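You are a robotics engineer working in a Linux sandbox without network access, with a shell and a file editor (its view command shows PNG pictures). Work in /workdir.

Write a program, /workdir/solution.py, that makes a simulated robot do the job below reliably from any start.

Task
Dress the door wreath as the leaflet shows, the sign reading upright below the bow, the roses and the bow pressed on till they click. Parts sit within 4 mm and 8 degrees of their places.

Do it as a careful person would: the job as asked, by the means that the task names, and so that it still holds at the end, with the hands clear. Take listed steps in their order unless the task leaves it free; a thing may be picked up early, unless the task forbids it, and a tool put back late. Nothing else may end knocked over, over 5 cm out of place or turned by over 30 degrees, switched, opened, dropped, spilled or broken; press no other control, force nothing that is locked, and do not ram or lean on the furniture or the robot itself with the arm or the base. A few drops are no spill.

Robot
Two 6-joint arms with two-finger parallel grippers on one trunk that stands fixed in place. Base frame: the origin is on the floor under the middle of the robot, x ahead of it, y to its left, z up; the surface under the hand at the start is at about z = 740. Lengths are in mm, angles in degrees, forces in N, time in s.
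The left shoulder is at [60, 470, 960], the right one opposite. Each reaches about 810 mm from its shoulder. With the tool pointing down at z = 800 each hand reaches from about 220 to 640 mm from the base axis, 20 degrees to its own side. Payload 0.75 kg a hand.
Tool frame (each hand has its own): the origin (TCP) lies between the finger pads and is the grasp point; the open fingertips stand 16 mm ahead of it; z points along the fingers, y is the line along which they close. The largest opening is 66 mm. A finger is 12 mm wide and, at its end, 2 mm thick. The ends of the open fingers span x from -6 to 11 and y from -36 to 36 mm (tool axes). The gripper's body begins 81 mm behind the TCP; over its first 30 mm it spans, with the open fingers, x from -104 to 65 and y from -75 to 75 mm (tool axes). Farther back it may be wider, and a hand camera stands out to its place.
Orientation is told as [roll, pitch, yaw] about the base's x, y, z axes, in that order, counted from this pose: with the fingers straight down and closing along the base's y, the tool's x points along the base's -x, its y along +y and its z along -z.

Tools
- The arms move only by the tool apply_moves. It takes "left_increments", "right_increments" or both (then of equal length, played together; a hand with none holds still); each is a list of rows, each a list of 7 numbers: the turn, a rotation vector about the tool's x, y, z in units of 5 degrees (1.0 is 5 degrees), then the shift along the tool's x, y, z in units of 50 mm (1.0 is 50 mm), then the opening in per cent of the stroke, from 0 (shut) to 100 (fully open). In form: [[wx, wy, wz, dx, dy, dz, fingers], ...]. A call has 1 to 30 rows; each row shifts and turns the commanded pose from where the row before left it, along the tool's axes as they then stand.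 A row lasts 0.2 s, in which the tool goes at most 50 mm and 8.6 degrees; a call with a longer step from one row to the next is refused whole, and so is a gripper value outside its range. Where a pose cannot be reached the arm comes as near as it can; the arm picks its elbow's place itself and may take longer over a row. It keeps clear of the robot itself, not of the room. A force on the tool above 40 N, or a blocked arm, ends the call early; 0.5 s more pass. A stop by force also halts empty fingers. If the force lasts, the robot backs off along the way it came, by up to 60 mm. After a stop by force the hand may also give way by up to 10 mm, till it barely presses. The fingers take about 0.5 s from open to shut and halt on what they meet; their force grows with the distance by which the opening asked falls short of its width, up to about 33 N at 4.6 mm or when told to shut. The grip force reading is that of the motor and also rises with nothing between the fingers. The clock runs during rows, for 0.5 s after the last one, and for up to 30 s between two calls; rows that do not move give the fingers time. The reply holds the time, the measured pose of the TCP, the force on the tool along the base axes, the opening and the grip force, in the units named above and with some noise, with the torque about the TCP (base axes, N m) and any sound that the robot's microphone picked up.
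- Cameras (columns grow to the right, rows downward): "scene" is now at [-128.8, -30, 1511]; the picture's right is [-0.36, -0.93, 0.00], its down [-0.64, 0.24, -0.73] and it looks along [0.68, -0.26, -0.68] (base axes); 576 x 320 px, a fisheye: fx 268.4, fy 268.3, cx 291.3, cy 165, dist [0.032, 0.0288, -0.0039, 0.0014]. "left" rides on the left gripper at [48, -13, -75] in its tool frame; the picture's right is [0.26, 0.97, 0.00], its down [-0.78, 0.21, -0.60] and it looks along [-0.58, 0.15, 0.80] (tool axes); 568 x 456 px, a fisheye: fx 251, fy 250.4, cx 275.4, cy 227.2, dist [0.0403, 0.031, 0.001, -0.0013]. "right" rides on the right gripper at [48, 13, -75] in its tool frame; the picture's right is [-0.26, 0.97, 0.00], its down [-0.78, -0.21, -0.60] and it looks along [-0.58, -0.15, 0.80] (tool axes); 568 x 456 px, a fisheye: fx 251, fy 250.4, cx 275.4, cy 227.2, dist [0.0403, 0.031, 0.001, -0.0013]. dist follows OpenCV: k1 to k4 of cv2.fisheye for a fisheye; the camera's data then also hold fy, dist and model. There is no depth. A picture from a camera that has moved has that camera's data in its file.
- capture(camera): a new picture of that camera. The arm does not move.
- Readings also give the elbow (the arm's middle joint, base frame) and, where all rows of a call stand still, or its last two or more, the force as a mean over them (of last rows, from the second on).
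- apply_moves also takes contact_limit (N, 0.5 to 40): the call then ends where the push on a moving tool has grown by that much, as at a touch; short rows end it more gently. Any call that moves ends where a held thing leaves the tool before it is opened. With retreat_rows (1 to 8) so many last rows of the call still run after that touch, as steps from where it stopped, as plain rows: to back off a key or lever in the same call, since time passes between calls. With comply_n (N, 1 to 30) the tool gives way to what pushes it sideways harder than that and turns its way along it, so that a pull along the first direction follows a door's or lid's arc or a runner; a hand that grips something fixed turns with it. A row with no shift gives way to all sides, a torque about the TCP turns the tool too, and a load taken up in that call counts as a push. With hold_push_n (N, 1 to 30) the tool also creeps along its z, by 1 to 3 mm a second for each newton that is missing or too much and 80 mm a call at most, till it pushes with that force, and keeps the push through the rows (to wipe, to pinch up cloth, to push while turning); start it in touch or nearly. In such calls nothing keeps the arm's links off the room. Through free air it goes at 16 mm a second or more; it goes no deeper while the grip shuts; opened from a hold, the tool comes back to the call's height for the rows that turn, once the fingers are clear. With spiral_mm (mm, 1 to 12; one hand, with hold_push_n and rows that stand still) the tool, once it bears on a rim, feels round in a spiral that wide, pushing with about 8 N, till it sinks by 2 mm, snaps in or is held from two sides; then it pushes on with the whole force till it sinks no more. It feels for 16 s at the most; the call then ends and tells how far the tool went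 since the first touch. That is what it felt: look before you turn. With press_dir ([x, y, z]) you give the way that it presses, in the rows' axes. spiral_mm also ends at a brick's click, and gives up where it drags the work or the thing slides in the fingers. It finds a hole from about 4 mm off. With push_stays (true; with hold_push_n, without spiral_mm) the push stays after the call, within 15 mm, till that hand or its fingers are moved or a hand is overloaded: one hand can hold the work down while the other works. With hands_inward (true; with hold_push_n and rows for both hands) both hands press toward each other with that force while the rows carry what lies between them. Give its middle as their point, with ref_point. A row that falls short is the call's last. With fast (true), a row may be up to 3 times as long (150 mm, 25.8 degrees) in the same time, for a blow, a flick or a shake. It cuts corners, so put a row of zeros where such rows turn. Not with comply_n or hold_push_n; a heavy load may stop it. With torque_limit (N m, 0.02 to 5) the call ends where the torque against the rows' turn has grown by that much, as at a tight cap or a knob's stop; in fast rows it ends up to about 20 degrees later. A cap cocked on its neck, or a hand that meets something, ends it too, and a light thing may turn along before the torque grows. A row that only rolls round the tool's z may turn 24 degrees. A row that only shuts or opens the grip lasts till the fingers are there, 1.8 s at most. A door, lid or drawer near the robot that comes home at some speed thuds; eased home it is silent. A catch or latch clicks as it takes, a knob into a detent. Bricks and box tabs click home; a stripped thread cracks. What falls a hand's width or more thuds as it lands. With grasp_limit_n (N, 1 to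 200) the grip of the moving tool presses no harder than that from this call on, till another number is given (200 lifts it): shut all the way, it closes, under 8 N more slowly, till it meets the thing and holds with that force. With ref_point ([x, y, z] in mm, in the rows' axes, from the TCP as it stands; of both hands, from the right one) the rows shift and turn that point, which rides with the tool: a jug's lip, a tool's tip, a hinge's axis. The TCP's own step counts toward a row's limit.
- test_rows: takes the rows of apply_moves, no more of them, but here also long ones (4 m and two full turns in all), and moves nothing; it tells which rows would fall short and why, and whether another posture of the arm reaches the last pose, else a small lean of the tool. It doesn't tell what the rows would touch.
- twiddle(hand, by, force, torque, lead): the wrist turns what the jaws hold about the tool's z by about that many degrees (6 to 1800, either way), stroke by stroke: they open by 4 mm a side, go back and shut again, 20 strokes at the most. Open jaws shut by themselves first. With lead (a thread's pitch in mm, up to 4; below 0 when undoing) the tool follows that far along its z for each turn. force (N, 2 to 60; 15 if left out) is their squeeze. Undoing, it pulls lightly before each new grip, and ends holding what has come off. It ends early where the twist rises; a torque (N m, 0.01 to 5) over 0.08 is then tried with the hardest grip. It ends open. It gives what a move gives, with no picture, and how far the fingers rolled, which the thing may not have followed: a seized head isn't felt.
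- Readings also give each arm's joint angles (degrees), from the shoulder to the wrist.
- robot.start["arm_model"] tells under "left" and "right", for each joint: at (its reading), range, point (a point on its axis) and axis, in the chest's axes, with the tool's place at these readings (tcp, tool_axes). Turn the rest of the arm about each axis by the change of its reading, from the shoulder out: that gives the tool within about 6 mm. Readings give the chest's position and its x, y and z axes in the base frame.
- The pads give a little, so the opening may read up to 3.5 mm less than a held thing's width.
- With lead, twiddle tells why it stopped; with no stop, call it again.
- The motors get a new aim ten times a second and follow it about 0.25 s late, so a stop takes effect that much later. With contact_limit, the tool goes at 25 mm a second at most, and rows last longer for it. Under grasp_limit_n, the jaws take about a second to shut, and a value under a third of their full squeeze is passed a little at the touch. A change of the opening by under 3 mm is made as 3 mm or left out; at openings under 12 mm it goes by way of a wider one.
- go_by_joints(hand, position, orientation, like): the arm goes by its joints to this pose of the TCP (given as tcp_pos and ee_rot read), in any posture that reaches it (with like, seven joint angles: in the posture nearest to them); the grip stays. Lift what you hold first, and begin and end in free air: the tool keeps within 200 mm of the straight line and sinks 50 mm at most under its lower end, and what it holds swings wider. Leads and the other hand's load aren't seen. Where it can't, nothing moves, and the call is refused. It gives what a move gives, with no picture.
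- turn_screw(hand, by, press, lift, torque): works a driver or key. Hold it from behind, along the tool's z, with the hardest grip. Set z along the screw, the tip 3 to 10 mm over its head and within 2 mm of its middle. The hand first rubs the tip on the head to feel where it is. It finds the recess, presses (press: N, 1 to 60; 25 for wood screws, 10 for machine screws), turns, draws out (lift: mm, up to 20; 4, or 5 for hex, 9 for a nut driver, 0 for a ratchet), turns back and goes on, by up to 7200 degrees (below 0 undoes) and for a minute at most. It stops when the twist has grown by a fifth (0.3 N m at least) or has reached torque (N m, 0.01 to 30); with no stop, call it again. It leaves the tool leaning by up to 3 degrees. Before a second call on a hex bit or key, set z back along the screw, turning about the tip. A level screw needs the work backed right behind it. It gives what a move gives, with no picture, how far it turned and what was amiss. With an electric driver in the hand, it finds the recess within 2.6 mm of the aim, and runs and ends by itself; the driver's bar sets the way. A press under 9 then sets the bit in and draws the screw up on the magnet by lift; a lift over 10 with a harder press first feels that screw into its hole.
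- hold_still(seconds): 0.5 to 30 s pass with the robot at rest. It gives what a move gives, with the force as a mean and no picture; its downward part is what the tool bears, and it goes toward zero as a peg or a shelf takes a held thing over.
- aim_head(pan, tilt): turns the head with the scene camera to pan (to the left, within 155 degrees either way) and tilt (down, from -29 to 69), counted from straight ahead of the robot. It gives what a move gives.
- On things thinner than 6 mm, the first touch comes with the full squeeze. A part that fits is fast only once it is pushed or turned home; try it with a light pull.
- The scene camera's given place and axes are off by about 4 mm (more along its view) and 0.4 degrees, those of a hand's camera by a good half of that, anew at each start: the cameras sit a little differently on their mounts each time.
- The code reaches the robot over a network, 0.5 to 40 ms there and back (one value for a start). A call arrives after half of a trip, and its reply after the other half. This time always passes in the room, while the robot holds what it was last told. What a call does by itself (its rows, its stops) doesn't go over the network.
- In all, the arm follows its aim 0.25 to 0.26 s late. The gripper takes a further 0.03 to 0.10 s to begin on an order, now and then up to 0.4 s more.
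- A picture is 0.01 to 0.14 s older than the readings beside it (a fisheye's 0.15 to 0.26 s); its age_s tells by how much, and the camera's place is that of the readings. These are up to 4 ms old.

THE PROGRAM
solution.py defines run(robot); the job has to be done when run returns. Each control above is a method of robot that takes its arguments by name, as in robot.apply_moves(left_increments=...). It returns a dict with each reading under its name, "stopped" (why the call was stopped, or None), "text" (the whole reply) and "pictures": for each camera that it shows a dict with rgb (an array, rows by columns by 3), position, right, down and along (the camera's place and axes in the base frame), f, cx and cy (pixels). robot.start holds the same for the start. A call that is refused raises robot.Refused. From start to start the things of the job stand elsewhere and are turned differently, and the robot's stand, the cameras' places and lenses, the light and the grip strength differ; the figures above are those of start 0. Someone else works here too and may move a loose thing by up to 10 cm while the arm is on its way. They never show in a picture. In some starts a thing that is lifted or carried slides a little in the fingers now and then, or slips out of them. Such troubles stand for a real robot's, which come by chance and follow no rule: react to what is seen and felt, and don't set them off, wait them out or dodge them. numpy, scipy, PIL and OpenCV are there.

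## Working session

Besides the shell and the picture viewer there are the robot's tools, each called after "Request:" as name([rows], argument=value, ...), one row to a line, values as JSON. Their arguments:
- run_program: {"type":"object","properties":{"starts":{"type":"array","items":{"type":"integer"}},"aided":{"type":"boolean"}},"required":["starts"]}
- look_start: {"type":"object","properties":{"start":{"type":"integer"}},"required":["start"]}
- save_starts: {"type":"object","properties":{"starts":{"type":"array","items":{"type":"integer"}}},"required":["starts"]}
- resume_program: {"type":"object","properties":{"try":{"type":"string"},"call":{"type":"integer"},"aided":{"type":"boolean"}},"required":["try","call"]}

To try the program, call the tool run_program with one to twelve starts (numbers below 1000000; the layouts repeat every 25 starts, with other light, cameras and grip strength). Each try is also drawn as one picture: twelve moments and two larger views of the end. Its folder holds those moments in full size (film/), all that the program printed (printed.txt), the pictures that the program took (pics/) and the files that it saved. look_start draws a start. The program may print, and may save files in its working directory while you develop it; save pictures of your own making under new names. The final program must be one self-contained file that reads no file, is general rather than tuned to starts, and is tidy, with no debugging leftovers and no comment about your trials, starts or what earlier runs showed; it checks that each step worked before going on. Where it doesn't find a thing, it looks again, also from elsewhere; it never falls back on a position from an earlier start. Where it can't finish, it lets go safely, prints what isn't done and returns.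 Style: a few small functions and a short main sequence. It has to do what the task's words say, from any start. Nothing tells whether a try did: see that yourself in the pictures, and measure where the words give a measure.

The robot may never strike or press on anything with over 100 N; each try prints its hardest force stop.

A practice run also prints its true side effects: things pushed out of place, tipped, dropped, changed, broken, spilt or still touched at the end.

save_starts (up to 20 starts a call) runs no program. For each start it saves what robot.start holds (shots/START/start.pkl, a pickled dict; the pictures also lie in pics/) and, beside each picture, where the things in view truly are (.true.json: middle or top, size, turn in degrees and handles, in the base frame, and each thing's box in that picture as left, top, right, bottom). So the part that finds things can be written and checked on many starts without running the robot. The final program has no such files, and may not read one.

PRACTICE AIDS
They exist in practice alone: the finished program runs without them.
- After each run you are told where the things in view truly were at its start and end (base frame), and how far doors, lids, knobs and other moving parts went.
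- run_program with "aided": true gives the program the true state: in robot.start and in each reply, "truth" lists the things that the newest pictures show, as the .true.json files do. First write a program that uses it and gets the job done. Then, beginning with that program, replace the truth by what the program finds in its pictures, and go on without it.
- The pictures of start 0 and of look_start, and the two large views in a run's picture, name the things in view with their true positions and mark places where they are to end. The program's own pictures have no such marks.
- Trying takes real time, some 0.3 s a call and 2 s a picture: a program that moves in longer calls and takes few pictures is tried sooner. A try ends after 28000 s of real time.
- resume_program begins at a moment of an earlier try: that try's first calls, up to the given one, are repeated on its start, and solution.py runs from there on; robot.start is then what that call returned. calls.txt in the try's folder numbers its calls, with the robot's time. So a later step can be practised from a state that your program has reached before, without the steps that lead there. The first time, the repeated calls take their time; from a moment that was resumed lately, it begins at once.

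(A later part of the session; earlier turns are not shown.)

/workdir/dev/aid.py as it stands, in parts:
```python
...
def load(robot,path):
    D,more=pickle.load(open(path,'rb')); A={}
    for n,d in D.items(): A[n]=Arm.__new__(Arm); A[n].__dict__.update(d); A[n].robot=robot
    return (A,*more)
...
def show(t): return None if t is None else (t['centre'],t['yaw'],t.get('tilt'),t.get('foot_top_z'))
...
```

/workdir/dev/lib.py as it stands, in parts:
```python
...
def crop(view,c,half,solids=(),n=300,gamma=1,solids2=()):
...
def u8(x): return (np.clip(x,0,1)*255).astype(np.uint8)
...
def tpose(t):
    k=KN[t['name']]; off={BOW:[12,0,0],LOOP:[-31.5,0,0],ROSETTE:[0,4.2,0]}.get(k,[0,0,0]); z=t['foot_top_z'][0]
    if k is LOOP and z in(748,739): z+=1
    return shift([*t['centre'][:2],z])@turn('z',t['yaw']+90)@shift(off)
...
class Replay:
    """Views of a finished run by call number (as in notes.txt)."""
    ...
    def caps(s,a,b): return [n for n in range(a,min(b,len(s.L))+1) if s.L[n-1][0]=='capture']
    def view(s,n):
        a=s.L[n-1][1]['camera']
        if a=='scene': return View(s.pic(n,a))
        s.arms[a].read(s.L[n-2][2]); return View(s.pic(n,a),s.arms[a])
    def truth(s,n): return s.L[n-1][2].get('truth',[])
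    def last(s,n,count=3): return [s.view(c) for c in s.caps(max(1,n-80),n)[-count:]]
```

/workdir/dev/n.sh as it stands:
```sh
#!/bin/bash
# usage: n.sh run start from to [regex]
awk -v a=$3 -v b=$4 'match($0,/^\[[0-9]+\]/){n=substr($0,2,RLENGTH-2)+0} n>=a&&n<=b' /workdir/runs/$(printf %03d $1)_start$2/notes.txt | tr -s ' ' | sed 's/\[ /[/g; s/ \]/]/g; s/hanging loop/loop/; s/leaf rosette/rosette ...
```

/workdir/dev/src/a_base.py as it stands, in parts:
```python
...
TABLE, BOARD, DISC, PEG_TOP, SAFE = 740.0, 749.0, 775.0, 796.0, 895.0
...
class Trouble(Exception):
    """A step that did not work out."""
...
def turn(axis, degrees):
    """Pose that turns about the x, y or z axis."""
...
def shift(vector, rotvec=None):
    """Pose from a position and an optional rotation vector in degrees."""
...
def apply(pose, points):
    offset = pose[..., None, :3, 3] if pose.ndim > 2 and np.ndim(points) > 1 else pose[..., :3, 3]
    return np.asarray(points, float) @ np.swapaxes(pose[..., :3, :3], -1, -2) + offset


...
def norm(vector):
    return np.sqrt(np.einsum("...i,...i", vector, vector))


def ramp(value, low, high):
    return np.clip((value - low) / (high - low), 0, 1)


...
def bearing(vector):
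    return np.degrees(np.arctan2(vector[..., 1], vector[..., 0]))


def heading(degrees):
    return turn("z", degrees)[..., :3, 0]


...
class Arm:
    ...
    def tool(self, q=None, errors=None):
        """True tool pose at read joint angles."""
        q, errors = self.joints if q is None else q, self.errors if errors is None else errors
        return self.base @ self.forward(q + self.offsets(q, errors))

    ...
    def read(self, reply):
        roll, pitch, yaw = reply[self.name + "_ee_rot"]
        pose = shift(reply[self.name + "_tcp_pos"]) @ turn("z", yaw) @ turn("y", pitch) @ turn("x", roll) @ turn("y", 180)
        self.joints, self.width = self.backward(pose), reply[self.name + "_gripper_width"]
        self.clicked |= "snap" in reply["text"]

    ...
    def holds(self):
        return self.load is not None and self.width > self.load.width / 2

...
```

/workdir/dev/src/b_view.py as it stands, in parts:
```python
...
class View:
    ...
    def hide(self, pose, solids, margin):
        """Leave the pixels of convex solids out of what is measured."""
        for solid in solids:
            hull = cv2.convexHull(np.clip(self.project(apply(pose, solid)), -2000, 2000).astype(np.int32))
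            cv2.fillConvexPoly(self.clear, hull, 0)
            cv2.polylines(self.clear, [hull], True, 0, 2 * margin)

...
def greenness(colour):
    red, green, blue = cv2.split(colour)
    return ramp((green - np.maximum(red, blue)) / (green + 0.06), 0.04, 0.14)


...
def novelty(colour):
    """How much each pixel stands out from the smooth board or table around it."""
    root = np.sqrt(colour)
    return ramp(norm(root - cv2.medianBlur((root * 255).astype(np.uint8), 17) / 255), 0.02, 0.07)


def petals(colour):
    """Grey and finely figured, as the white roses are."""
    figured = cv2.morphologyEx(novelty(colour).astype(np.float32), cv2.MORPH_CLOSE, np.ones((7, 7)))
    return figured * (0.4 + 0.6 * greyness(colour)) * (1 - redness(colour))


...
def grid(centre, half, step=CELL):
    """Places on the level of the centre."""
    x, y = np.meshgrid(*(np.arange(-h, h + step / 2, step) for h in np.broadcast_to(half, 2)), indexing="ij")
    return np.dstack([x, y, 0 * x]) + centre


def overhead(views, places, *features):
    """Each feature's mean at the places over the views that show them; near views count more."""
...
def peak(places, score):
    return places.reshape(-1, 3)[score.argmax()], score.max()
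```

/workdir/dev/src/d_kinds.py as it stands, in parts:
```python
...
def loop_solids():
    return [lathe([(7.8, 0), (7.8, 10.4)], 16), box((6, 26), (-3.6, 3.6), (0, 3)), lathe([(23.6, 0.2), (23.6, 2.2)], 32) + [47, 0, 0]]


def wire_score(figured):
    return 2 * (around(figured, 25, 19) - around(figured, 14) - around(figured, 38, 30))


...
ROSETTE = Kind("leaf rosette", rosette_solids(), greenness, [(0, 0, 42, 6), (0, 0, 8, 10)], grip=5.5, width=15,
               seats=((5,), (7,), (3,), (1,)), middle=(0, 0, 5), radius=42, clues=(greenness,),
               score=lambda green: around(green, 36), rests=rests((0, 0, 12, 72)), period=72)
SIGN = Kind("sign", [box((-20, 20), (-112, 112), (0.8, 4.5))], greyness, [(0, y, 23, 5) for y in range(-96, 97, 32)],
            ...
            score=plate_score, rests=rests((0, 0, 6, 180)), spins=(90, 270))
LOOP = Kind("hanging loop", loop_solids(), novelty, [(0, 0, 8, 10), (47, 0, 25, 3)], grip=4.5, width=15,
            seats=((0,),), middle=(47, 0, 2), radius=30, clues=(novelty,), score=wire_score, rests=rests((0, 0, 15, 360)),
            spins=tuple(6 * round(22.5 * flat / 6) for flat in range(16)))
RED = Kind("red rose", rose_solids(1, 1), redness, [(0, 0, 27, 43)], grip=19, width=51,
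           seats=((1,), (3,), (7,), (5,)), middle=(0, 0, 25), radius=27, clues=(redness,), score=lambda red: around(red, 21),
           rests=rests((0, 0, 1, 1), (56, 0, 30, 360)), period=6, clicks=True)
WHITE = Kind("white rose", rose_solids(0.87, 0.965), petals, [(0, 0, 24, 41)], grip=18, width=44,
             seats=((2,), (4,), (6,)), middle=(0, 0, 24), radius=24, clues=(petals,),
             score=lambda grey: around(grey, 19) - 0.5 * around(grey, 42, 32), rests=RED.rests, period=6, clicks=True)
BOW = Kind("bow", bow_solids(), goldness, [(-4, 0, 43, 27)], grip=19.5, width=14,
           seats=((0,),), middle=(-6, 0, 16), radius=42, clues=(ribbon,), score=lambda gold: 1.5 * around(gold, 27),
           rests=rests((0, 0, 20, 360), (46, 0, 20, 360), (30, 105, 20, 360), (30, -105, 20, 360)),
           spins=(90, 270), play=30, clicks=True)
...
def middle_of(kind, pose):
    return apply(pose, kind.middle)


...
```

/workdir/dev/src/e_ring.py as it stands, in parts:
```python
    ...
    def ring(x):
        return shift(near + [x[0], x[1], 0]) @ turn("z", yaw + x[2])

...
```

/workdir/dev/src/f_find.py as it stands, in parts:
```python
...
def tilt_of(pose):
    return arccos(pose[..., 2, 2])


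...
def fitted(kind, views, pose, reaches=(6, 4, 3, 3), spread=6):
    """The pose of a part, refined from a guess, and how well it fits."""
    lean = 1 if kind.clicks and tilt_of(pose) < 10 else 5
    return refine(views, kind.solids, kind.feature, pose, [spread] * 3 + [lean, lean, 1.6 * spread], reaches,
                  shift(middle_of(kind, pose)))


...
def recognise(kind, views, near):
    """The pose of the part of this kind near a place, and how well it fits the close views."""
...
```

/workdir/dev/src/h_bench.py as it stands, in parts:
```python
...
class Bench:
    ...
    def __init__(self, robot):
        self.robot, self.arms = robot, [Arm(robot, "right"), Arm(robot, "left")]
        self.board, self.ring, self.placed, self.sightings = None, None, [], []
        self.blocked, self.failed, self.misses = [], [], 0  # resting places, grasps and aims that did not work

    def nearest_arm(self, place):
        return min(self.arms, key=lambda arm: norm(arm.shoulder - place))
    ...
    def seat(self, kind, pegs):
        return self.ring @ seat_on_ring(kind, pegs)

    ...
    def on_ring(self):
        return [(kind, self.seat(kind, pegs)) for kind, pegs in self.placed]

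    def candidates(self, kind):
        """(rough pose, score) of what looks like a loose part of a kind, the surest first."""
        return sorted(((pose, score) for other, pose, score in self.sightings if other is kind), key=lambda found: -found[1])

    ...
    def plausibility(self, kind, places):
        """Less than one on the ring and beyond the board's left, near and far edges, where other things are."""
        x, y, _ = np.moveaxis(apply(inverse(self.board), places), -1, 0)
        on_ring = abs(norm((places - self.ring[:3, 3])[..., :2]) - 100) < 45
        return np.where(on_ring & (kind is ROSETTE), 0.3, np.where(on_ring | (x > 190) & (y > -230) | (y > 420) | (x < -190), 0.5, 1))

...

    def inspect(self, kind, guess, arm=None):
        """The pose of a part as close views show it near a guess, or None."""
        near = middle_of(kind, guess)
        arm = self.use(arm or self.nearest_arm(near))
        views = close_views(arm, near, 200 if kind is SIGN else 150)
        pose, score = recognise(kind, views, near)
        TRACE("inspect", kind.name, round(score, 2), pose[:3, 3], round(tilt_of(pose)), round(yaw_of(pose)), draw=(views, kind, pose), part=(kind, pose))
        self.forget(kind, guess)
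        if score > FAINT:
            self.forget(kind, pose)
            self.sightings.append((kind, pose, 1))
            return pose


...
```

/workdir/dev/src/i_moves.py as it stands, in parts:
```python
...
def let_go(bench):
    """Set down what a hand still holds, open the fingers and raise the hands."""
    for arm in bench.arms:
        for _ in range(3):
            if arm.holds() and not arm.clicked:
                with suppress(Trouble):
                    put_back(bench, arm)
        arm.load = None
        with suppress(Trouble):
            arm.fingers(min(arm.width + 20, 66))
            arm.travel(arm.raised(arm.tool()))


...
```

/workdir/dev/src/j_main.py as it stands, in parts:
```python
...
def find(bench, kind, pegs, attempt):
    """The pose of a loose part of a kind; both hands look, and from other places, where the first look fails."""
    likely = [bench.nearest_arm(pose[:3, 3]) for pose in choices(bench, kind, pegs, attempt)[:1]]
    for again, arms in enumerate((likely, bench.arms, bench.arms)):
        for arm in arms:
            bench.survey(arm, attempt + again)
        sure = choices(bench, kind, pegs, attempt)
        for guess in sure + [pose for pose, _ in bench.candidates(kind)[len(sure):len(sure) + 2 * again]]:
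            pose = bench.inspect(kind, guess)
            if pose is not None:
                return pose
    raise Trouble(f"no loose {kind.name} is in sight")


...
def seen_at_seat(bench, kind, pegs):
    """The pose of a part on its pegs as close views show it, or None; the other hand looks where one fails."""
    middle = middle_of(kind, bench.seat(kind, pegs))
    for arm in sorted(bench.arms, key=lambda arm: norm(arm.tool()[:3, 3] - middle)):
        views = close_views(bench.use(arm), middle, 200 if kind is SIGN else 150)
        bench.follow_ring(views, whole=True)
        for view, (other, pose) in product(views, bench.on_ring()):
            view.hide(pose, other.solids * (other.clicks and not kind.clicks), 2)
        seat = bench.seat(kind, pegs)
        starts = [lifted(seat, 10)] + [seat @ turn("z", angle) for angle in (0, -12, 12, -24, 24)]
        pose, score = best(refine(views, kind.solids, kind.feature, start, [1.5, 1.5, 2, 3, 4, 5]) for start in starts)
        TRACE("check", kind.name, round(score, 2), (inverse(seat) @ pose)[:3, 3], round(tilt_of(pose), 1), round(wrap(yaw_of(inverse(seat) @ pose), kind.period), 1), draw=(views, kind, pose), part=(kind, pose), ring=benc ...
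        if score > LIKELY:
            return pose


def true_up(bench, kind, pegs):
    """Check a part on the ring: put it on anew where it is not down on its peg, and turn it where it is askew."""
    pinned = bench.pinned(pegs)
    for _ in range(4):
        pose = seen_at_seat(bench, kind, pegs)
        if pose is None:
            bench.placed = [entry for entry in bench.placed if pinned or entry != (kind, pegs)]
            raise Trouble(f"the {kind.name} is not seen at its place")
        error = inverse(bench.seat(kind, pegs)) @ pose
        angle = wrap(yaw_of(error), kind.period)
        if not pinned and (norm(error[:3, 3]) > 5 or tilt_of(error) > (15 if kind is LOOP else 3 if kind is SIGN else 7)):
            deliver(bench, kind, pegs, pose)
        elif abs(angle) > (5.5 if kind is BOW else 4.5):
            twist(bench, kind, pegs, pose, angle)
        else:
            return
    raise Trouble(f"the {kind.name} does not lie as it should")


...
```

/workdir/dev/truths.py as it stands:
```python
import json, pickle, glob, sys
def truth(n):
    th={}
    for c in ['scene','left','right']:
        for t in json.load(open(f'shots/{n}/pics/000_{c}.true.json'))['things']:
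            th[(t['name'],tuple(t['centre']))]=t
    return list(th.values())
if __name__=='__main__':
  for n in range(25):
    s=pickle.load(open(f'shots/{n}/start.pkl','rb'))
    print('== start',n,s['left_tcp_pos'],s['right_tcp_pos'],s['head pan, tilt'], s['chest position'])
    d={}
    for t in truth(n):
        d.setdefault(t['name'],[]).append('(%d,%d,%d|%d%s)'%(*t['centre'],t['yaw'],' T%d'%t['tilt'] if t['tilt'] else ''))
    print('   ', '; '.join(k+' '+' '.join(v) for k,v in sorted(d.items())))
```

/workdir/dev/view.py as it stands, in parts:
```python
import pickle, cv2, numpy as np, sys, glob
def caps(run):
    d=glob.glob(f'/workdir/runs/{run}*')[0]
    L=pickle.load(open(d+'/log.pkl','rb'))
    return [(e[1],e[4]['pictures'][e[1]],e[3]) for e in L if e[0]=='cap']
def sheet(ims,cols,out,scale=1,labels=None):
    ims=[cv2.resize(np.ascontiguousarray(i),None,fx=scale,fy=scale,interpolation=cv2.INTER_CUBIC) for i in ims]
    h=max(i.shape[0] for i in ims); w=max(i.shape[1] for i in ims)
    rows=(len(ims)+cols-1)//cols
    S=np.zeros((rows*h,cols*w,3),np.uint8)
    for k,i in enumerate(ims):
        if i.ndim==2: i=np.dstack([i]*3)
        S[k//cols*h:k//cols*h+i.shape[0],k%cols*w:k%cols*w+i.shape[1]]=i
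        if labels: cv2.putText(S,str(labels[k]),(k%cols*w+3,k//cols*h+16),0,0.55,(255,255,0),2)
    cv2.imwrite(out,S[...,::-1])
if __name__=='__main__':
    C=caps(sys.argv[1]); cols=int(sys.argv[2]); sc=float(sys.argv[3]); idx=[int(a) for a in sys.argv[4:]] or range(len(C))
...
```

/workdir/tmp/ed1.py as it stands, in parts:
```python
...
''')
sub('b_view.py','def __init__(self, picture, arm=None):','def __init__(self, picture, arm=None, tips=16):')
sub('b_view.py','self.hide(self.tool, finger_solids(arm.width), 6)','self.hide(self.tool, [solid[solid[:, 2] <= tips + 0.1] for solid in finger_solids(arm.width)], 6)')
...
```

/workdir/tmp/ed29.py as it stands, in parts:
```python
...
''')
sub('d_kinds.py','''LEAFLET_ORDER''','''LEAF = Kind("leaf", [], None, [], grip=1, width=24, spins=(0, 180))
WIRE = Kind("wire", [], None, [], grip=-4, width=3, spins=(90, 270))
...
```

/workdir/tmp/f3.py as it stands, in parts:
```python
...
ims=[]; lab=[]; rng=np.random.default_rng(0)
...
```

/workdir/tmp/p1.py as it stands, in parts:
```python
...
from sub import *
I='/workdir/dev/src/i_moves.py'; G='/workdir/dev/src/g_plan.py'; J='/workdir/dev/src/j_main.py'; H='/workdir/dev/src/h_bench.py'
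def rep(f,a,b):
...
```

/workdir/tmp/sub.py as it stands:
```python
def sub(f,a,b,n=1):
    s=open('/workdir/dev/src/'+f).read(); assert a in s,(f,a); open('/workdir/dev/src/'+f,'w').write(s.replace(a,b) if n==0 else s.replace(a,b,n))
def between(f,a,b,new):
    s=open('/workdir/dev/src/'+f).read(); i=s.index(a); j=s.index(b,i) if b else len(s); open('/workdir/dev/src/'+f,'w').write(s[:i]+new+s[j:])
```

```bash
cd /workdir; W=170 dev/n.sh 27 8 700 1300 | grep -v "in_hand\|settle" | head -90; ls runs/027_start8 runs/027_start8/pics | head -20
```

```text
[725] inspect loop 0.51 [440.4 -178.2 749.5] 5 121 parterr [3.6 -0.9 1.5] T 1 yaw 1 #94
[725] plan loop 1 right 7.3
[732] last look loop 0.44 [1.2 -0.7 0.6] parterr [4.8 -1.6 2.1] T 1 yaw 1 #95
[735] grab loop 14.8 [0.6 1.1 -0.4] [28.8 57 58 21.6 90.4 -146.7]
[738] goal 0 2.5
[742] ring 0.48 [438.4 26.2 773.2] -0.8 [-0.1 0.1 -2.5] ringerr [3.4 -1.8] 0.2 #98
[746] ring 0.48 [438.7 26.4 773.3] -0.8 [0.2 0.2 0.1] ringerr [3.7 -1.6] 0.2 #100
[752] hover [0.2 0.2 25.1] [43 58 48 12 41 -14] TRUE [2.5 1.8 22] tilt 4 yaw -1
[753] sink 11.09
[758] ring 0.47 [438.7 26 773.2] -0.6 [0 -0.4 -0.1] ringerr [3.7 -2] 0.4 #102
[761] ring 0.49 [438.7 26.3 773.1] -0.7 [0.1 0.3 -0.1] ringerr [3.7 -1.7] 0.3 #104
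[764] hover [-0.3 0.5 25.1] [44 58 47 11 41 -14] TRUE [3.5 3.8 22] tilt 3 yaw -1
[765] sink 9.33
[770] ring 0.48 [438.4 26.2 773.3] -0.6 [-0.3 -0.2 0.2] ringerr [3.4 -1.8] 0.4 #106
[774] ring 0.48 [438.8 26.5 773.5] -0.8 [0.3 0.3 0.2] ringerr [3.8 -1.5] 0.2 #108
[782] hover [0.5 -0.2 26.8] [44 56 50 11 40 -11]
[783] sink 4.36
[784] slide 0 [2.4 1.4 10.3]
[786] slide 90 [2.4 2.6 10.1]
[788] slide 180 [0.4 0.6 9.8]
[790] slide 270 [1.3 0.3 10.1]
[792] slide 360 [2.9 1.5 9.9]
[798] ring 0.45 [435.9 22.5 773.3] -0.6 [-2.8 -4 -0.2] ringerr [3.9 -1.5] 0.4 #110
[802] ring 0.47 [436 22.8 773.2] -0.7 [0.1 0.3 -0.1] ringerr [4 -1.2] 0.3 #112
[808] hover [-0.5 0.2 25.1] [44 56 51 9 39 -9]
[809] sink 0.04
[810] slide 0 [3.8 -0.4 9.6]
[812] slide 90 [5 2 8.9]
[814] slide 180 [2.3 0.9 8.6]
[816] slide 270 [1.8 -0.5 6]
[818] slide 360 [2.3 1.3 5.4]
[824] ring 0.13 [437.2 20.8 775] -0.3 [1.2 -2 1.8] ringerr [-11.8 -0.2] -8.3 #114
[825] >> ['heard: thud'] None
[828] ring 0.13 [435.8 22.6 775.2] -1.3 [-0.3 -0.2 2] ringerr [-28.2 -2.4] -8.3 #116
[838] hover [-0.9 -0.2 24] [44 56 52 10 38 -10] TRUE [-28.5 -14.4 16] tilt 14 yaw -29
[839] sink 4.01
[840] slide 0 [-0.5 0.4 4.6]
[842] slide 90 [0.9 2.7 4.9]
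[844] slide 180 [-1.7 2.2 4.9]
[846] slide 270 [1 0.5 4.4]
[848] slide 360 [2.6 0.7 4]
[865] ring 0.53 [467.4 22.9 775.5] 6.5 [31.4 0.1 2.3] ringerr [3.4 -2.1] -0.5 #117
[865] check loop 0.22 [2.6 -2.1 3.6] 6.0 -10.6 ringerr [3.4 -2.1] -0.5 parterr [30.2 7.7 9.4] T 5 yaw 16 #120
[880] ring 0.44 [467.3 22.4 774.7] 6.5 [-0.2 -0.5 -0.8] ringerr [3.3 -2.6] -0.5 #121
[880] check loop 0.18 [4.8 -3 1.2] 4.9 -5.1 ringerr [3.3 -2.6] -0.5 parterr [32.3 6.4 5.3] T 5 yaw 21 #124
[880] TROUBLE the loop is not seen at its place
[905] ring 0.55 [467.3 23.2 776.1] 6.6 [0.1 0.8 1.4] ringerr [3.3 -1.8] -0.4 #125
[905] note right [('red', 556, -274, 0.98), ('red', 436, -421, 0.98), ('red', 346, -148, 0.97), ('red', 343, -475, 0.95), ('bow', 655, -310, 0.99), ('whi', 508, -166, 0.9
[924] ring 0.49 [467.1 22.8 776] 6.6 [-0.3 -0.3 -0.1] ringerr [3.1 -2.2] -0.4 #126
[924] note left [('whi', 295, 398, 0.49), ('whi', 298, 347, 0.46)]
[939] inspect loop 0.21 [327.8 -310.7 739.9] 9 -58 parterr [-211.6 -335.4 -30.1] T 5 yaw -38 #129
[954] inspect loop 0.18 [585 -366.7 740.7] 10 149 parterr [45.6 -391.5 -29.3] T 5 yaw 169 #132
[969] inspect loop 0.19 [504.7 -370.4 742.8] 9 150 parterr [-34.7 -395.2 -27.2] T 5 yaw 170 #135
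[988] ring 0.54 [467.5 23.1 775.5] 6.6 [0.4 0.2 -0.5] ringerr [3.5 -1.9] -0.4 #136
[988] note right [('red', 559, -274, 0.98), ('red', 346, -151, 0.97), ('red', 439, -421, 0.96), ('red', 340, -478, 0.95), ('bow', 655, -310, 1.0), ('whi', 421, -241, 0.91
[1007] ring 0.51 [467.5 22.5 775.6] 6.7 [0 -0.5 0.1] ringerr [3.5 -2.5] -0.3 #137
[1007] note left []
[1022] inspect loop 0.22 [326.3 -313.7 740.8] 3 -55 parterr [-213.1 -338.4 -29.2] T 5 yaw -35 #140
[1038] inspect loop 0.21 [298.1 370.7 739.7] 13 64 parterr [-241.3 346 -30.3] T 5 yaw 84 #143
[1054] inspect loop 0.18 [585 -367 741.6] 9 148 parterr [45.6 -391.8 -28.4] T 5 yaw 168 #146
[1070] inspect loop 0.21 [306.5 195.7 738.8] 16 62 parterr [-232.9 171 -31.2] T 5 yaw 82 #149
[1085] inspect loop 0.19 [379.3 606 758] 6 52 parterr [-160.1 581.2 -12] T 5 yaw 72 #152
[1085] TROUBLE no loose loop is in sight
[1111] ring 0.53 [467.4 23.1 775.6] 6.6 [-0.1 0.5 -0] ringerr [3.4 -1.9] -0.4 #153
[1111] note right [('red', 553, -274, 0.98), ('red', 346, -151, 0.97), ('red', 439, -421, 0.97), ('red', 340, -478, 0.95), ('bow', 655, -310, 1.02), ('whi', 421, -241, 0.
[1130] ring 0.51 [467.5 22.8 775.8] 6.6 [0.1 -0.3 0.2] ringerr [3.5 -2.2] -0.4 #154
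[1130] note left []
[1145] inspect loop 0.22 [328.4 -311.2 738] 10 -58 parterr [-211 -336 -32] T 5 yaw -38 #157
[1161] inspect loop 0.21 [301.3 371.1 733.1] 18 66 parterr [-238.1 346.4 -36.9] T 5 yaw 86 #160
[1177] inspect loop 0.18 [585.3 -367 742.3] 9 148 parterr [45.9 -391.8 -27.7] T 5 yaw 168 #163
[1196] ring 0.57 [467.5 22.9 776.2] 6.5 [0 0.1 0.4] ringerr [3.5 -2.1] -0.5 #164
[1196] note right [('red', 559, -274, 0.98), ('red', 349, -148, 0.98), ('red', 430, -421, 0.97), ('red', 340, -475, 0.95), ('bow', 658, -301, 1.02), ('whi', 508, -166, 0.
[1215] ring 0.5 [467.4 22.9 775.4] 6.5 [-0.1 -0 -0.8] ringerr [3.4 -2.1] -0.5 #165
[1215] note left [('whi', 295, 398, 0.5), ('whi', 298, 362, 0.42)]
[1230] inspect loop 0.23 [329.3 -313.1 735.3] 8 -58 parterr [-210.1 -337.9 -34.7] T 5 yaw -38 #168
[1245] inspect loop 0.18 [427.3 -374 744.1] 5 149 parterr [-112.1 -398.7 -25.9] T 5 yaw 169 #171
[1260] inspect loop 0.18 [511.6 -369.9 741.4] 10 149 parterr [-27.8 -394.7 -28.6] T 5 yaw 169 #174
[1276] inspect loop 0.17 [380.3 599.8 757.7] 2 56 parterr [-159.1 575.1 -12.3] T 5 yaw 76 #177
[1276] TROUBLE no loose loop is in sight
runs/027_start8:
cal.pkl
calls.txt
draw
film
film.png
log.pkl
notes.txt
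pics
printed.txt
solution.py

runs/027_start8/pics:
000_left.json
000_left.png
000_right.json
000_right.png
000_scene.json
000_scene.png
006_scene.json
```

```bash
cd /workdir; cat > tmp/v1.py <<'EOF'
exec(open('/workdir/dev/lib.py').read())
R=Replay(27,8); ims=[]
for n in R.caps(850,882)[:6]:
    v=R.view(n); ims.append(crop(v,np.array([545,25,775.]),110,n=400))
R=Replay(27,10)
import re
for l in open(R.d+'/notes.txt'):
    if 'check leaf' in l: print(l[:170].strip())
sheet(ims,3,'/workdir/tmp/a.png')
EOF
python3 tmp/v1.py
```

```text
[271] check leaf rosette 0.5 [-0.4  0.5 -0.8] 0.6 3.5 ringerr [-2.3 -0. ] 0.7 parterr [-2.5 -0.1 -0.8] T 0 yaw 0 #20
[305] check leaf rosette 0.48 [-0.1 -0.1 -0.1] 0.1 0.0 ringerr [-2.6  0.5] -0.3 parterr [-2.  -0.1 -0.1] T 0 yaw 1 #25
[435] check leaf rosette 0.52 [-0.3  0.5 -0.2] 0.5 -9.1 ringerr [-3. -1.] -0.1 parterr [-2.4 -0.5 -0.2] T 0 yaw 0 #44
[470] check leaf rosette 0.52 [ 0.5  0.3 -0.3] 0.3 -14.0 ringerr [-2.9  0.2] 0.6 parterr [-3.1  0.4 -0.3] T 0 yaw 1 #49
[501] check leaf rosette 0.52 [ 0.7 -0.2 -0.4] 0.5 -13.6 ringerr [-2.8  0.2] 0.5 parterr [-1.7 -0.2 -0.2] T 0 yaw 0 #54
[535] check leaf rosette 0.52 [ 0.4 -0.1 -0.4] 0.5 -13.4 ringerr [-2.9 -0.4] 0.5 parterr [-2.1  0.3 -0. ] T 0 yaw 0 #59
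[567] check leaf rosette 0.53 [ 0.1 -0.3 -0.1] 0.6 -13.6 ringerr [-2.1 -0.1] 0.3 parterr [-1.9  0.3 -0.2] T 0 yaw 1 #64
[600] check leaf rosette 0.52 [ 0.2 -0.1 -0.1] 0.4 -13.8 ringerr [-2.2 -0.3] 0.3 parterr [-1.9  0.2 -0.1] T 0 yaw 0 #69
[632] check leaf rosette 0.52 [-0.3 -0.1  0.2] 0.4 -13.6 ringerr [-1.9  0.4] 0.3 parterr [-2.1 -0.2  0.1] T 0 yaw 1 #74
[665] check leaf rosette 0.52 [ 0.2 -0.1  0. ] 0.3 -13.7 ringerr [-2.1  0.3] 0.3 parterr [-1.7 -0.1 -0.3] T 0 yaw 1 #79
[766] check leaf rosette 0.51 [-0.   0.3 -0. ] 0.5 0.7 ringerr [-2.7 -0.4] -0.0 parterr [-2.5  0.1 -0.1] T 0 yaw 0 #94
[921] check leaf rosette 0.25 [ 5.4 -2.  -7.4] 6.2 -13.0 ringerr [-2.5 -0. ] 0.0 parterr [29.9 65.7 -7.4] T 0 yaw 28 #117
[936] check leaf rosette 0.21 [-0.4  3.4 -1.6] 14.9 0.9 ringerr [-2.6 -0.7] -0.0 parterr [-10.9 -63.7  33.2] T 25 yaw 29 #121
[1044] check leaf rosette 0.51 [-0.3  0.1  0.3] 0.6 -0.1 ringerr [-4.8  2.6] -2.3 parterr [-2.7  0.4 -0.3] T 0 yaw 1 #136
[1337] check leaf rosette 0.42 [ 1.4 -1.4 -6.4] 1.0 -4.1 ringerr [-3.5 -0.8] 0.8 parterr [-2.7 -0.5 -1.6] T 0 yaw -1 #184
[1382] check leaf rosette 0.52 [ 1.1 -0.8 -2.2] 0.6 0.3 ringerr [-4.1  0.5] 0.5 parterr [-3.1  0.9  0.1] T 0 yaw 0 #194
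[1484] check leaf rosette 0.19 [ 1.1 -2.3 -2.6] 9.2 -25.7 ringerr [-1.   1.7] -0.8 parterr [-71.2 -27.2   1.7] T 0 yaw 14 #212
[1500] check leaf rosette 0.19 [ 1.5  3.2 -2.7] 5.0 2.0 ringerr [-3.  -0.5] -0.3 parterr [-73.  -24.4   3.5] T 0 yaw -29 #216
[1630] check leaf rosette 0.52 [ 0.1 -0.2 -0.5] 0.4 -2.5 ringerr [-2.4 -0.5] -0.0 parterr [-2.8 -0.7 -0.3] T 0 yaw -1 #235
[1942] check leaf rosette 0.53 [-1.6  1.5 -0.7] 0.2 5.1 ringerr [-0.6 -0.8] 0.6 parterr [-1.7  0.1  0.1] T 0 yaw 0 #287
[1974] check leaf rosette 0.53 [-0.   0.1 -0.4] 0.3 0.2 ringerr [-1.7  0.4] -0.0 parterr [-2.2 -0.7 -0.1] T 0 yaw 0 #292
```

View /workdir/tmp/a.png

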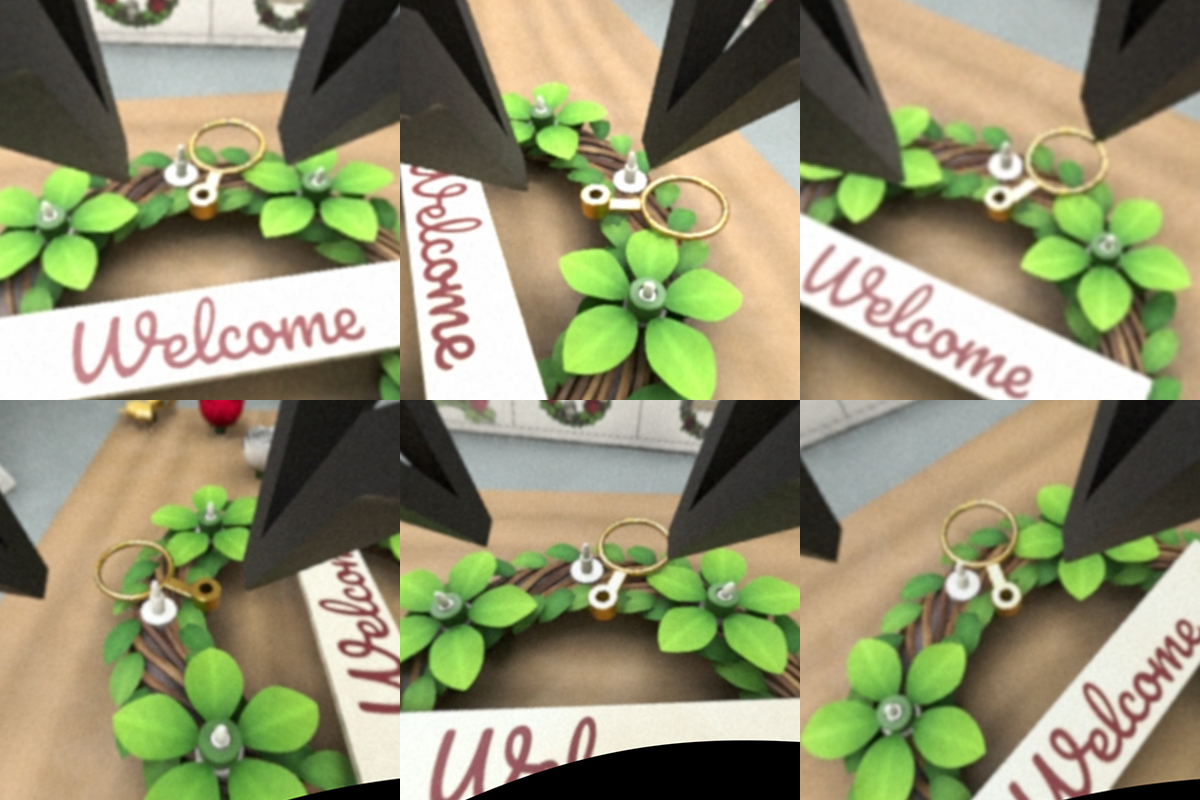

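```bash
cd /workdir; cat tmp/f3.py; cat > tmp/v2.py <<'EOF'
exec(open('/workdir/dev/lib.py').read())
def brass(colour):
    red,green,blue=cv2.split(colour)
    return novelty(colour)*ramp((green-0.55*red-0.2*blue)/(red+.03),0.05,0.2)*(1-greenness(colour))*ramp(green,.2,.4)
def bright(colour):
    root=np.sqrt(colour[...,0]); base=cv2.medianBlur((root*255).astype(np.uint8),17)/255
    return ramp(root-base,0.02,0.1)*(1-greenness(colour))
R=Replay(27,8); ims=[]
for V in ([R.view(n) for n in R.caps(850,866)],[R.view(n) for n in R.caps(884,905)],[R.view(n) for n in R.caps(906,924)]):
    pl=grid([520,25,772],120)
    col=np.dstack(overhead(V,pl,*[lambda c,i=i:c[...,i] for i in range(3)])); ims.append(u8(col))
    for f in(novelty,ribbon,brass,bright):
        o,=overhead(V,pl,f); s=wire_score(o); ims.append(u8(np.dstack([o,o*.5+.5*np.clip(s,0,1),o]))); print(f.__name__,peak(pl,s))
print([ (t['centre'],t['yaw']) for t in R.truth(R.caps(850,866)[-1]) if 'loop' in t['name']])
sheet([cv2.resize(i[::-1,::-1].copy(),(300,300)) for i in ims],5,'/workdir/tmp/a.png')
EOF
python3 tmp/v2.py
```

```text
exec(open('/workdir/dev/lib.py').read())
if len(sys.argv)>2: exec(open(sys.argv[2]).read())
ims=[]; lab=[]; rng=np.random.default_rng(0)
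for nm in sys.argv[1].split(','):
  r=[]
  for n,t,V in pickle.load(open(f'tmp/C_{nm}.pkl','rb')):
    k=KN[t['name']]; V=[mkview(*p) for p in V]
    P=tpose(t); near=apply(P,k.middle) if t['tilt']<5 else np.array(t['centre'],float); near=near+rng.normal(0,7,3); near[2]=BOARD+k.middle[2]-2
    t0=time.time(); Q,s=recognise(k,V,near); dt=time.time()-t0
    e=Q[:3,3]-P[:3,3]; dy=wrap(yaw_of(Q)-yaw_of(P),{ROSETTE:72,RED:1e-3,WHITE:1e-3,SIGN:180}.get(k,360))
    bad=abs(tilt_of(Q)-t['tilt'])>(6 if t['tilt']>5 else 4) or t['tilt']<5 and (norm(e)>11 or abs(dy)>4)
    r.append((norm(e) if t['tilt']<5 else np.nan,s,dt))
    if bad or t['tilt']>5 or s<.36:
        print(n,k.name,'BAD' if bad else '',t['tilt'],round(tilt_of(Q)),e.round(1),round(dy),round(s,2))
        if bad or s<.36:
          for v in V[:3:2]: ims.append(crop(v,apply(Q,k.middle),125 if k is SIGN else 55,[apply(Q,s) for s in k.solids],220)); lab.append(f'{n} {s:.2f} T{t["tilt"]}')
  r=np.array(r); print(k.name,len(r),'err med/max',np.nanmedian(r[:,0]).round(1),np.nanmax(r[:,0]).round(1),'score min/10%/med',np.percentile(r[:,1],[0,10,50]).round(2),'time',r[:,2].mean().round(1))
if ims: sheet(ims[:48],8,'tmp/a.png',1,lab)
novelty (array([403., -86., 772.]), np.float64(0.11558640804898407))
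ribbon (array([400., 145., 772.]), np.float64(0.01655263062964385))
brass (array([589.,  10., 772.]), np.float64(0.40720009045026856))
bright (array([547.,   4., 772.]), np.float64(0.2950844183567484))
novelty (array([616., 145., 772.]), np.float64(0.04345555608764998))
ribbon (array([400.,  88., 772.]), np.float64(0.10380373738032816))
brass (array([514., 121., 772.]), np.float64(0.17835262171465205))
bright (array([547.,   4., 772.]), np.float64(0.3067570222363123))
novelty (array([631., -11., 772.]), np.float64(0.05899734472131177))
ribbon (array([418., -71., 772.]), np.float64(-0.030794425020482463))
brass (array([589.,   1., 772.]), np.float64(0.22921248912586223))
bright (array([550.,  -5., 772.]), np.float64(0.24865184003066318))
[([569.0, 14.0, 779.0], -110.0)]
```

View /workdir/tmp/a.png

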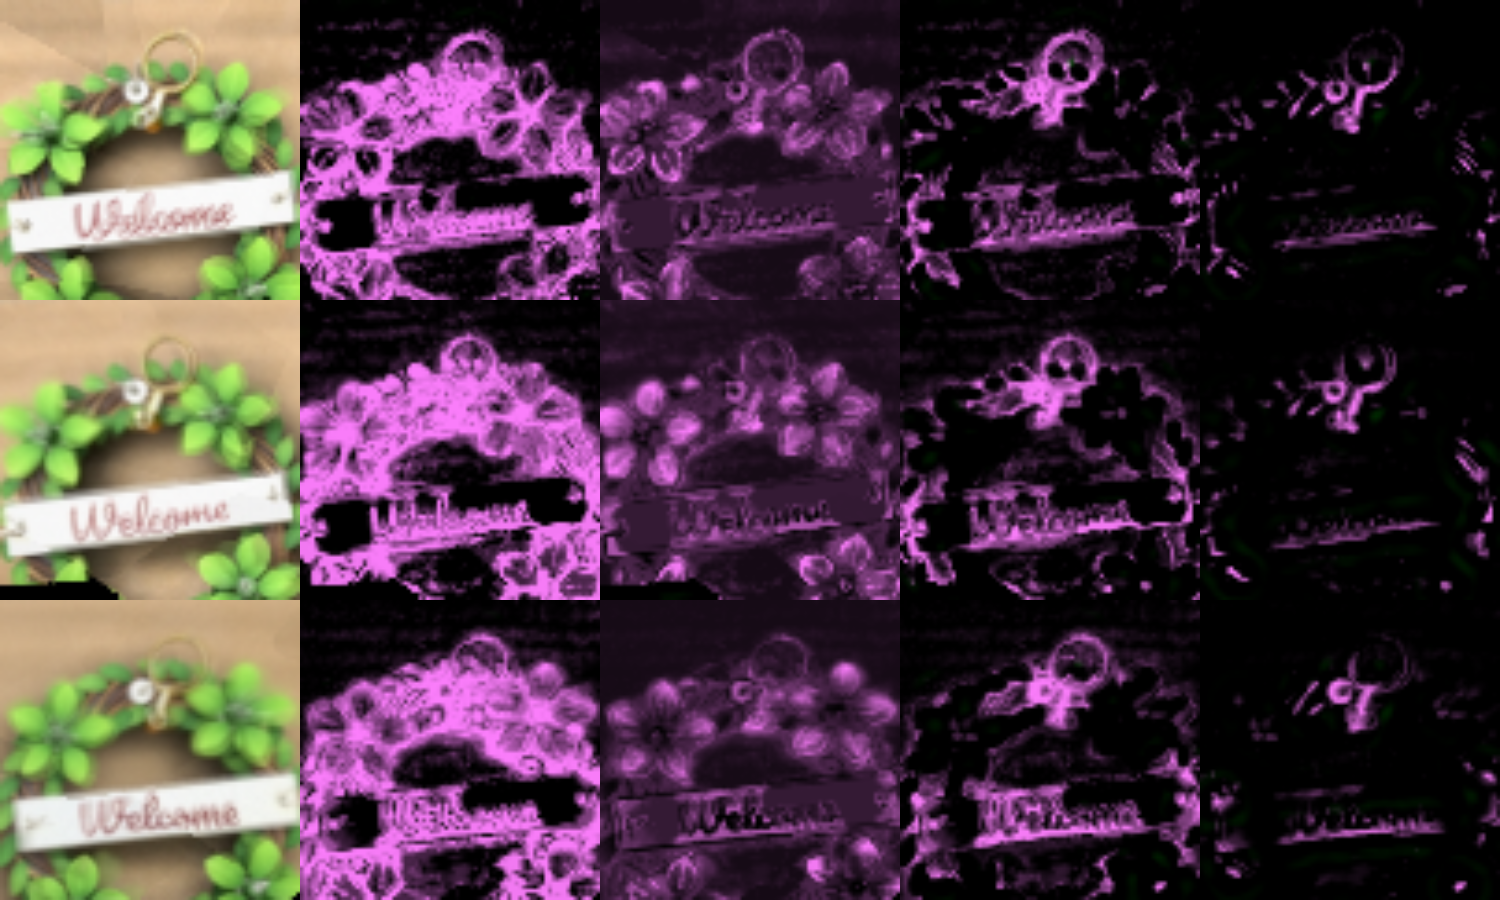

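```bash
cd /workdir; cat > tmp/slips.py <<'EOF'
import glob,pickle,re,sys,numpy as np
for d in sorted(sum([glob.glob(f'/workdir/runs/{int(r):03d}_start*') for r in sys.argv[1:]],[])):
    try: L=pickle.load(open(d+'/log.pkl','rb')); N=open(d+'/notes.txt').read().split('\n')
    except Exception: continue
    grabs=[(int(re.match(r'\[(\d+)',l)[1]),l.split()[2]) for l in N if re.match(r'\[\d+\] grab',l)]
    for n,kind in grabs:
        name,kw,r=L[n-1]; a=[k for k in kw if k.endswith('_increments')]
        if not a: continue
        a=a[0].split('_')[0]; w0=r[a+'_gripper_width']; t0=r['time_s']; p0=r[a+'_tcp_pos']
        for m in range(n,min(n+120,len(L))):
            nm,kw,r=L[m]
            if nm=='capture': continue
            rows=kw.get(a+'_increments')
            if rows and rows[-1][6]>0: break
            if r[a+'_gripper_width']<w0*.5 and w0>3:
                print(d.split('/')[-1],kind,'grab',n,p0,'lost at',m+1,f"+{r['time_s']-t0:.0f}s",r[a+'_tcp_pos'],r['stopped'],[l for l in r['text'].split('\n') if 'heard' in l]); break
EOF
python3 tmp/slips.py 22 23 24 25 26 27 28
```

```text
023_start3 bow grab 280 [639.3, -254.8, 789.7] lost at 296 +16s [394.0, -47.5, 884.6] stopped in row 15 (right hand): the held thing left the tool; the commanded pose is now the measured one []
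023_start8 hanging grab 581 [648.9, -367.9, 768.6] lost at 584 +3s [648.8, -367.0, 792.8] stopped in row 6 (right hand): the held thing left the tool; the commanded pose is now the measured one []
024_start3 leaf grab 229 [501.2, 299.4, 773.5] lost at 234 +9s [353.1, -29.3, 892.4] stopped in row 17 (left hand): the held thing left the tool; the commanded pose is now the measured one ['heard: thud']
027_start16 bow grab 1538 [595.6, -200.0, 781.9] lost at 1543 +7s [468.3, 71.1, 889.7] None []
027_start4 leaf grab 1520 [518.2, 176.9, 772.6] lost at 1524 +5s [514.6, 177.7, 854.1] stopped in row 6 (left hand): the held thing left the tool; the commanded pose is now the measured one []
027_start9 bow grab 1540 [714.8, -335.4, 778.9] lost at 1545 +8s [624.0, -169.7, 891.3] stopped in row 11 (right hand): the held thing left the tool; the commanded pose is now the measured one ['heard: thud']
```

```bash
cd /workdir; cat > tmp/v3.py <<'EOF'
exec(open('/workdir/dev/lib.py').read())
from dataclasses import replace
def brass(colour):
    red,green,blue=cv2.split(colour)
    return novelty(colour)*ramp((green-0.55*red-0.2*blue)/(red+.03),0.05,0.2)*(1-greenness(colour))*ramp(green,.2,.4)
def b2(colour): return novelty(colour)*(1-greenness(colour))
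R=Replay(27,8); ims=[]
for rg in((850,866),(867,881)):
  V=[R.view(n) for n in R.caps(*rg)]
  P=shift([569+3.4,14-2,773])@turn('z',-20)@shift([-31.5,0,0])
  for f in(novelty,goldness,brass,b2):
    k=replace(LOOP,feature=f); Q,s=fitted(k,V,P); print(f.__name__,round(s,2),(Q-P)[:3,3],tilt_of(Q).round())
    ims.append(crop(V[0],apply(Q,k.middle),70,[apply(Q,s) for s in k.solids],300))
  for f in(brass,b2):
    k=replace(LOOP,clues=(f,)); t=time.time(); Q,s=recognise(k,V,np.array([560,25,770.])); print('rec',f.__name__,round(s,2),(Q-P)[:3,3],tilt_of(Q).round(),time.time()-t)
sheet(ims,4,'/workdir/tmp/a.png')
EOF
python3 tmp/v3.py; ls tmp/C_*
```

```text
novelty 0.41 [-0.86 -0.19 -0.87] 6.0
goldness 0.53 [-0.73 -0.48  0.61] 7.0
brass 0.51 [ 0.04 -0.27  0.95] 5.0
b2 0.45 [-0.18 -0.08 -0.76] 6.0
rec brass 0.33 [-0.89  0.2  -1.5 ] 6.0 0.8450982570648193
rec b2 0.29 [-0.89  0.2  -1.5 ] 6.0 0.7948529720306396
novelty 0.41 [-1.07 -0.16 -0.42] 5.0
goldness 0.44 [-0.85  0.38  0.28] 2.0
brass 0.49 [-0.23 -0.19  0.6 ] 4.0
b2 0.45 [-1.04 -0.12 -0.21] 4.0
rec brass 0.41 [-1.04 -0.27 -0.37] 5.0 0.8547194004058838
rec b2 0.41 [-1.04 -0.27 -0.37] 5.0 0.8869597911834717
tmp/C_bow.pkl
tmp/C_han.pkl
tmp/C_lea.pkl
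tmp/C_red.pkl
tmp/C_sig.pkl
tmp/C_whi.pkl
```

```bash
cd /workdir; cat > tmp/p2.py <<'EOF'
import sys; sys.path.insert(0,'/workdir/tmp')
from sub import *
sub('b_view.py','def petals(colour):','''def brass(colour):
    """Standing out and not green, as the hanging loop is."""
    return novelty(colour) * (1 - greenness(colour))


def petals(colour):''')
sub('d_kinds.py','''loop_solids(), novelty,''','''loop_solids(), brass,''')
sub('d_kinds.py','''clues=(novelty,), score=wire_score, rests=rests((0, 0, 15, 360)),
            spins''','''clues=(brass,), score=wire_score,
            rests=rests((0, 0, 15, 360), *((28, toward, 20, 360) for toward in (0, 90, 180, 270))),
            spins''')
sub('d_kinds.py','''rests=rests((0, 0, 12, 72)), period=72)''','''period=72,
               rests=rests((0, 0, 12, 72), (28, 0, 24, 360), (28, 36, 24, 360)))''')
sub('h_bench.py','''        return np.where(on_ring & (kind is ROSETTE), 0.3, np.where(on_ring | (x > 190) & (y > -230) | (y > 420) | (x < -190), 0.5, 1))''',
'''        return np.where(on_ring | (x > 190) & (y > -230) | (y > 420) | (x < -190), 0.45 if kind is ROSETTE else 0.5, 1)''')
sub('h_bench.py','''        pose, score = recognise(kind, views, near)
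''','''        self.mask(views, [kind])
        pose, score = recognise(kind, views, near)
''')
sub('h_bench.py','''    def inspect(self''','''    def mask(self, views, kinds):
        """Leave the parts of some kinds that are on the ring out of what the views show."""
        for view, (kind, pose) in product(views, self.on_ring()):
            view.hide(pose, kind.solids * (kind in kinds), 2)

    def inspect(self''')
sub('h_bench.py','''  # resting places, grasps and aims that did not work
''','''  # resting places, grasps and aims that did not work
        self.released = {}  # where a part of each kind last left the fingers
''')
sub('j_main.py','''        for view, (other, pose) in product(views, bench.on_ring()):
            view.hide(pose, other.solids * (other.clicks and not kind.clicks), 2)
''','''        bench.mask(views, [] if kind.clicks else [RED, WHITE, BOW])
''')
sub('j_main.py','''        for guess in sure + [pose for pose, _ in bench.candidates(kind)[len(sure):len(sure) + 2 * again]]:
''','''        faint = [pose for pose, _ in bench.candidates(kind)[len(sure):len(sure) + 2 * again]]
        for guess in sure + bench.released.pop(kind, []) + faint:
''')
sub('i_moves.py','''    for arm in bench.arms:
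        for _ in range(3):
            if arm.holds()''','''    for arm in bench.arms:
        if arm.load and not arm.holds():
            bench.released[arm.load] = [shift([*middle_of(arm.load, arm.tool() @ arm.held)[:2], DISC - 10]) @ shift(-np.array(arm.load.middle) * [1, 1, 0])]
        for _ in range(3):
            if arm.holds()''')
EOF
python3 tmp/p2.py; python3 tmp/f3.py lea,han
```

```text
20_16 leaf rosette  0 1 [-0.5 -0.4 -3.7] -1 0.35
20_24 leaf rosette  16 17 [-3.   0.3 12.1] 1 0.53
23_16 leaf rosette BAD 0 0 [  1.  -14.8  -2.7] -2 0.35
leaf rosette 27 err med/max 2.5 15.1 score min/10%/med [0.35 0.47 0.53] time 2.5
hanging loop 30 err med/max 2.2 10.7 score min/10%/med [0.46 0.49 0.52] time 3.4
```

```bash
cd /workdir; cat > tmp/p3.py <<'EOF'
import sys; sys.path.insert(0,'/workdir/tmp')
from sub import *
between('i_moves.py','            bench.released[arm.load]','        for _ in range(3):','''            x, y, _ = middle_of(arm.load, arm.tool() @ arm.held)
            bench.released[arm.load] = [shift(np.array([x, y, DISC]) - arm.load.middle)]
''')
sub('j_main.py','sure + bench.released.pop(kind, []) + faint','bench.released.pop(kind, []) + sure + faint')
sub('j_main.py','''            raise Trouble(f"the {kind.name} is not seen''','''            bench.released[kind] = [bench.seat(kind, pegs)]
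            raise Trouble(f"the {kind.name} is not seen''')
EOF
python3 tmp/p3.py; cat > tmp/v4.py <<'EOF'
exec(open('/workdir/dev/lib.py').read())
import re
for st in(6,9,13,16):
  R=Replay(27,st)
  ch=[int(re.match(r'\[(\d+)',l)[1]) for l in open(R.d+'/notes.txt') if 'check leaf' in l][:2]
  for n in ch:
    V=R.last(n); T=R.truth(R.caps(n-5,n)[-1]); ring=[t for t in T if 'vine' in t['name']][0]; ring=shift([*ring['centre'][:2],DISC])@turn('z',ring['yaw']+90)
    on=[tpose(t) for t in T if 'rosette' in t['name'] and t['centre'][2]>775]
    for v in V:
        for p in on: v.hide(p,ROSETTE.solids,2)
    c=V[-1].pose[:3,3]; p=min(on,key=lambda p:norm(p[:2,3]-c[:2])); a=bearing((p-ring)[:3,3])
    out=[]
    for k in(ROSETTE,LOOP,BOW,WHITE):
      for da in(0,50,-50):
        Q,s=recognise(k,V,ring[:3,3]+100*heading(a+da)); out.append(round(float(s),2))
    print(st,n,out)
R=Replay(27,10)
for n in(921,936,1484,1500):
    V=R.last(n); T=R.truth(R.caps(n-5,n)[-1])
    for t in T:
        if 'rosette' in t['name']:
            Q,s=recognise(ROSETTE,V,np.array([*t['centre'][:2],DISC])+[15,-10,0]); print(n,t['centre'],t['tilt'],'->',round(s,2),Q[:3,3].round(),tilt_of(Q).round())
EOF
python3 tmp/v4.py
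```

```text
6 268 [0.24, 0.28, 0.21, 0.18, 0.08, 0.0, 0.17, 0.26, 0.24, 0.21, 0.23, 0.22]
6 301 [0.19, 0.25, 0.23, 0.17, 0.22, 0.15, 0.17, 0.2, 0.22, 0.19, 0.23, 0.18]
9 236 [0.26, 0.27, 0.22, 0.17, 0.09, 0.02, 0.19, 0.26, 0.21, 0.15, 0.22, 0.23]
9 267 [0.23, 0.24, 0.24, 0.11, 0.22, 0.11, 0.16, 0.22, 0.21, 0.09, 0.24, 0.22]
13 262 [0.32, 0.28, 0.2, 0.17, 0.04, -0.01, 0.2, 0.26, 0.2, 0.21, 0.25, 0.23]
13 339 [0.26, 0.27, 0.24, 0.26, 0.1, 0.11, 0.15, 0.27, 0.23, 0.13, 0.23, 0.25]
16 254 [0.36, 0.26, 0.19, 0.16, 0.06, 0.04, 0.2, 0.24, 0.18, 0.21, 0.2, 0.21]
16 335 [0.4, 0.22, 0.22, 0.09, 0.05, 0.08, 0.14, 0.2, 0.23, 0.41, 0.19, 0.2]
921 [530.0, 60.0, 767.0] 25 -> 0.46 [523.  57. 763.] 25.0
921 [419.0, 87.0, 780.0] 0 -> 0.54 [415.  91. 775.] 0.0
921 [486.0, -84.0, 780.0] 0 -> 0.51 [484. -79. 776.] 0.0
921 [346.0, -84.0, 780.0] 0 -> 0.17 [381. -84. 764.] 25.0
936 [530.0, 60.0, 767.0] 25 -> 0.46 [523.  57. 763.] 25.0
936 [419.0, 87.0, 780.0] 0 -> 0.55 [415.  91. 775.] 1.0
936 [486.0, -84.0, 780.0] 0 -> 0.54 [485. -80. 775.] 0.0
936 [346.0, -84.0, 780.0] 0 -> 0.17 [360. -83. 781.] 12.0
1484 [497.0, 62.0, 780.0] 0 -> 0.39 [492.  60. 775.] 1.0
1484 [427.0, 88.0, 780.0] 0 -> 0.29 [464.  65. 784.] 20.0
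1484 [488.0, -86.0, 780.0] 0 -> 0.48 [487. -82. 774.] 0.0
1484 [349.0, -81.0, 780.0] 0 -> 0.46 [346. -79. 773.] 1.0
1500 [497.0, 62.0, 780.0] 0 -> 0.42 [490.  59. 776.] 1.0
1500 [427.0, 88.0, 780.0] 0 -> 0.29 [471.  66. 772.] 22.0
1500 [488.0, -86.0, 780.0] 0 -> 0.47 [485. -81. 776.] 0.0
1500 [349.0, -81.0, 780.0] 0 -> 0.48 [346. -77. 775.] 0.0
```

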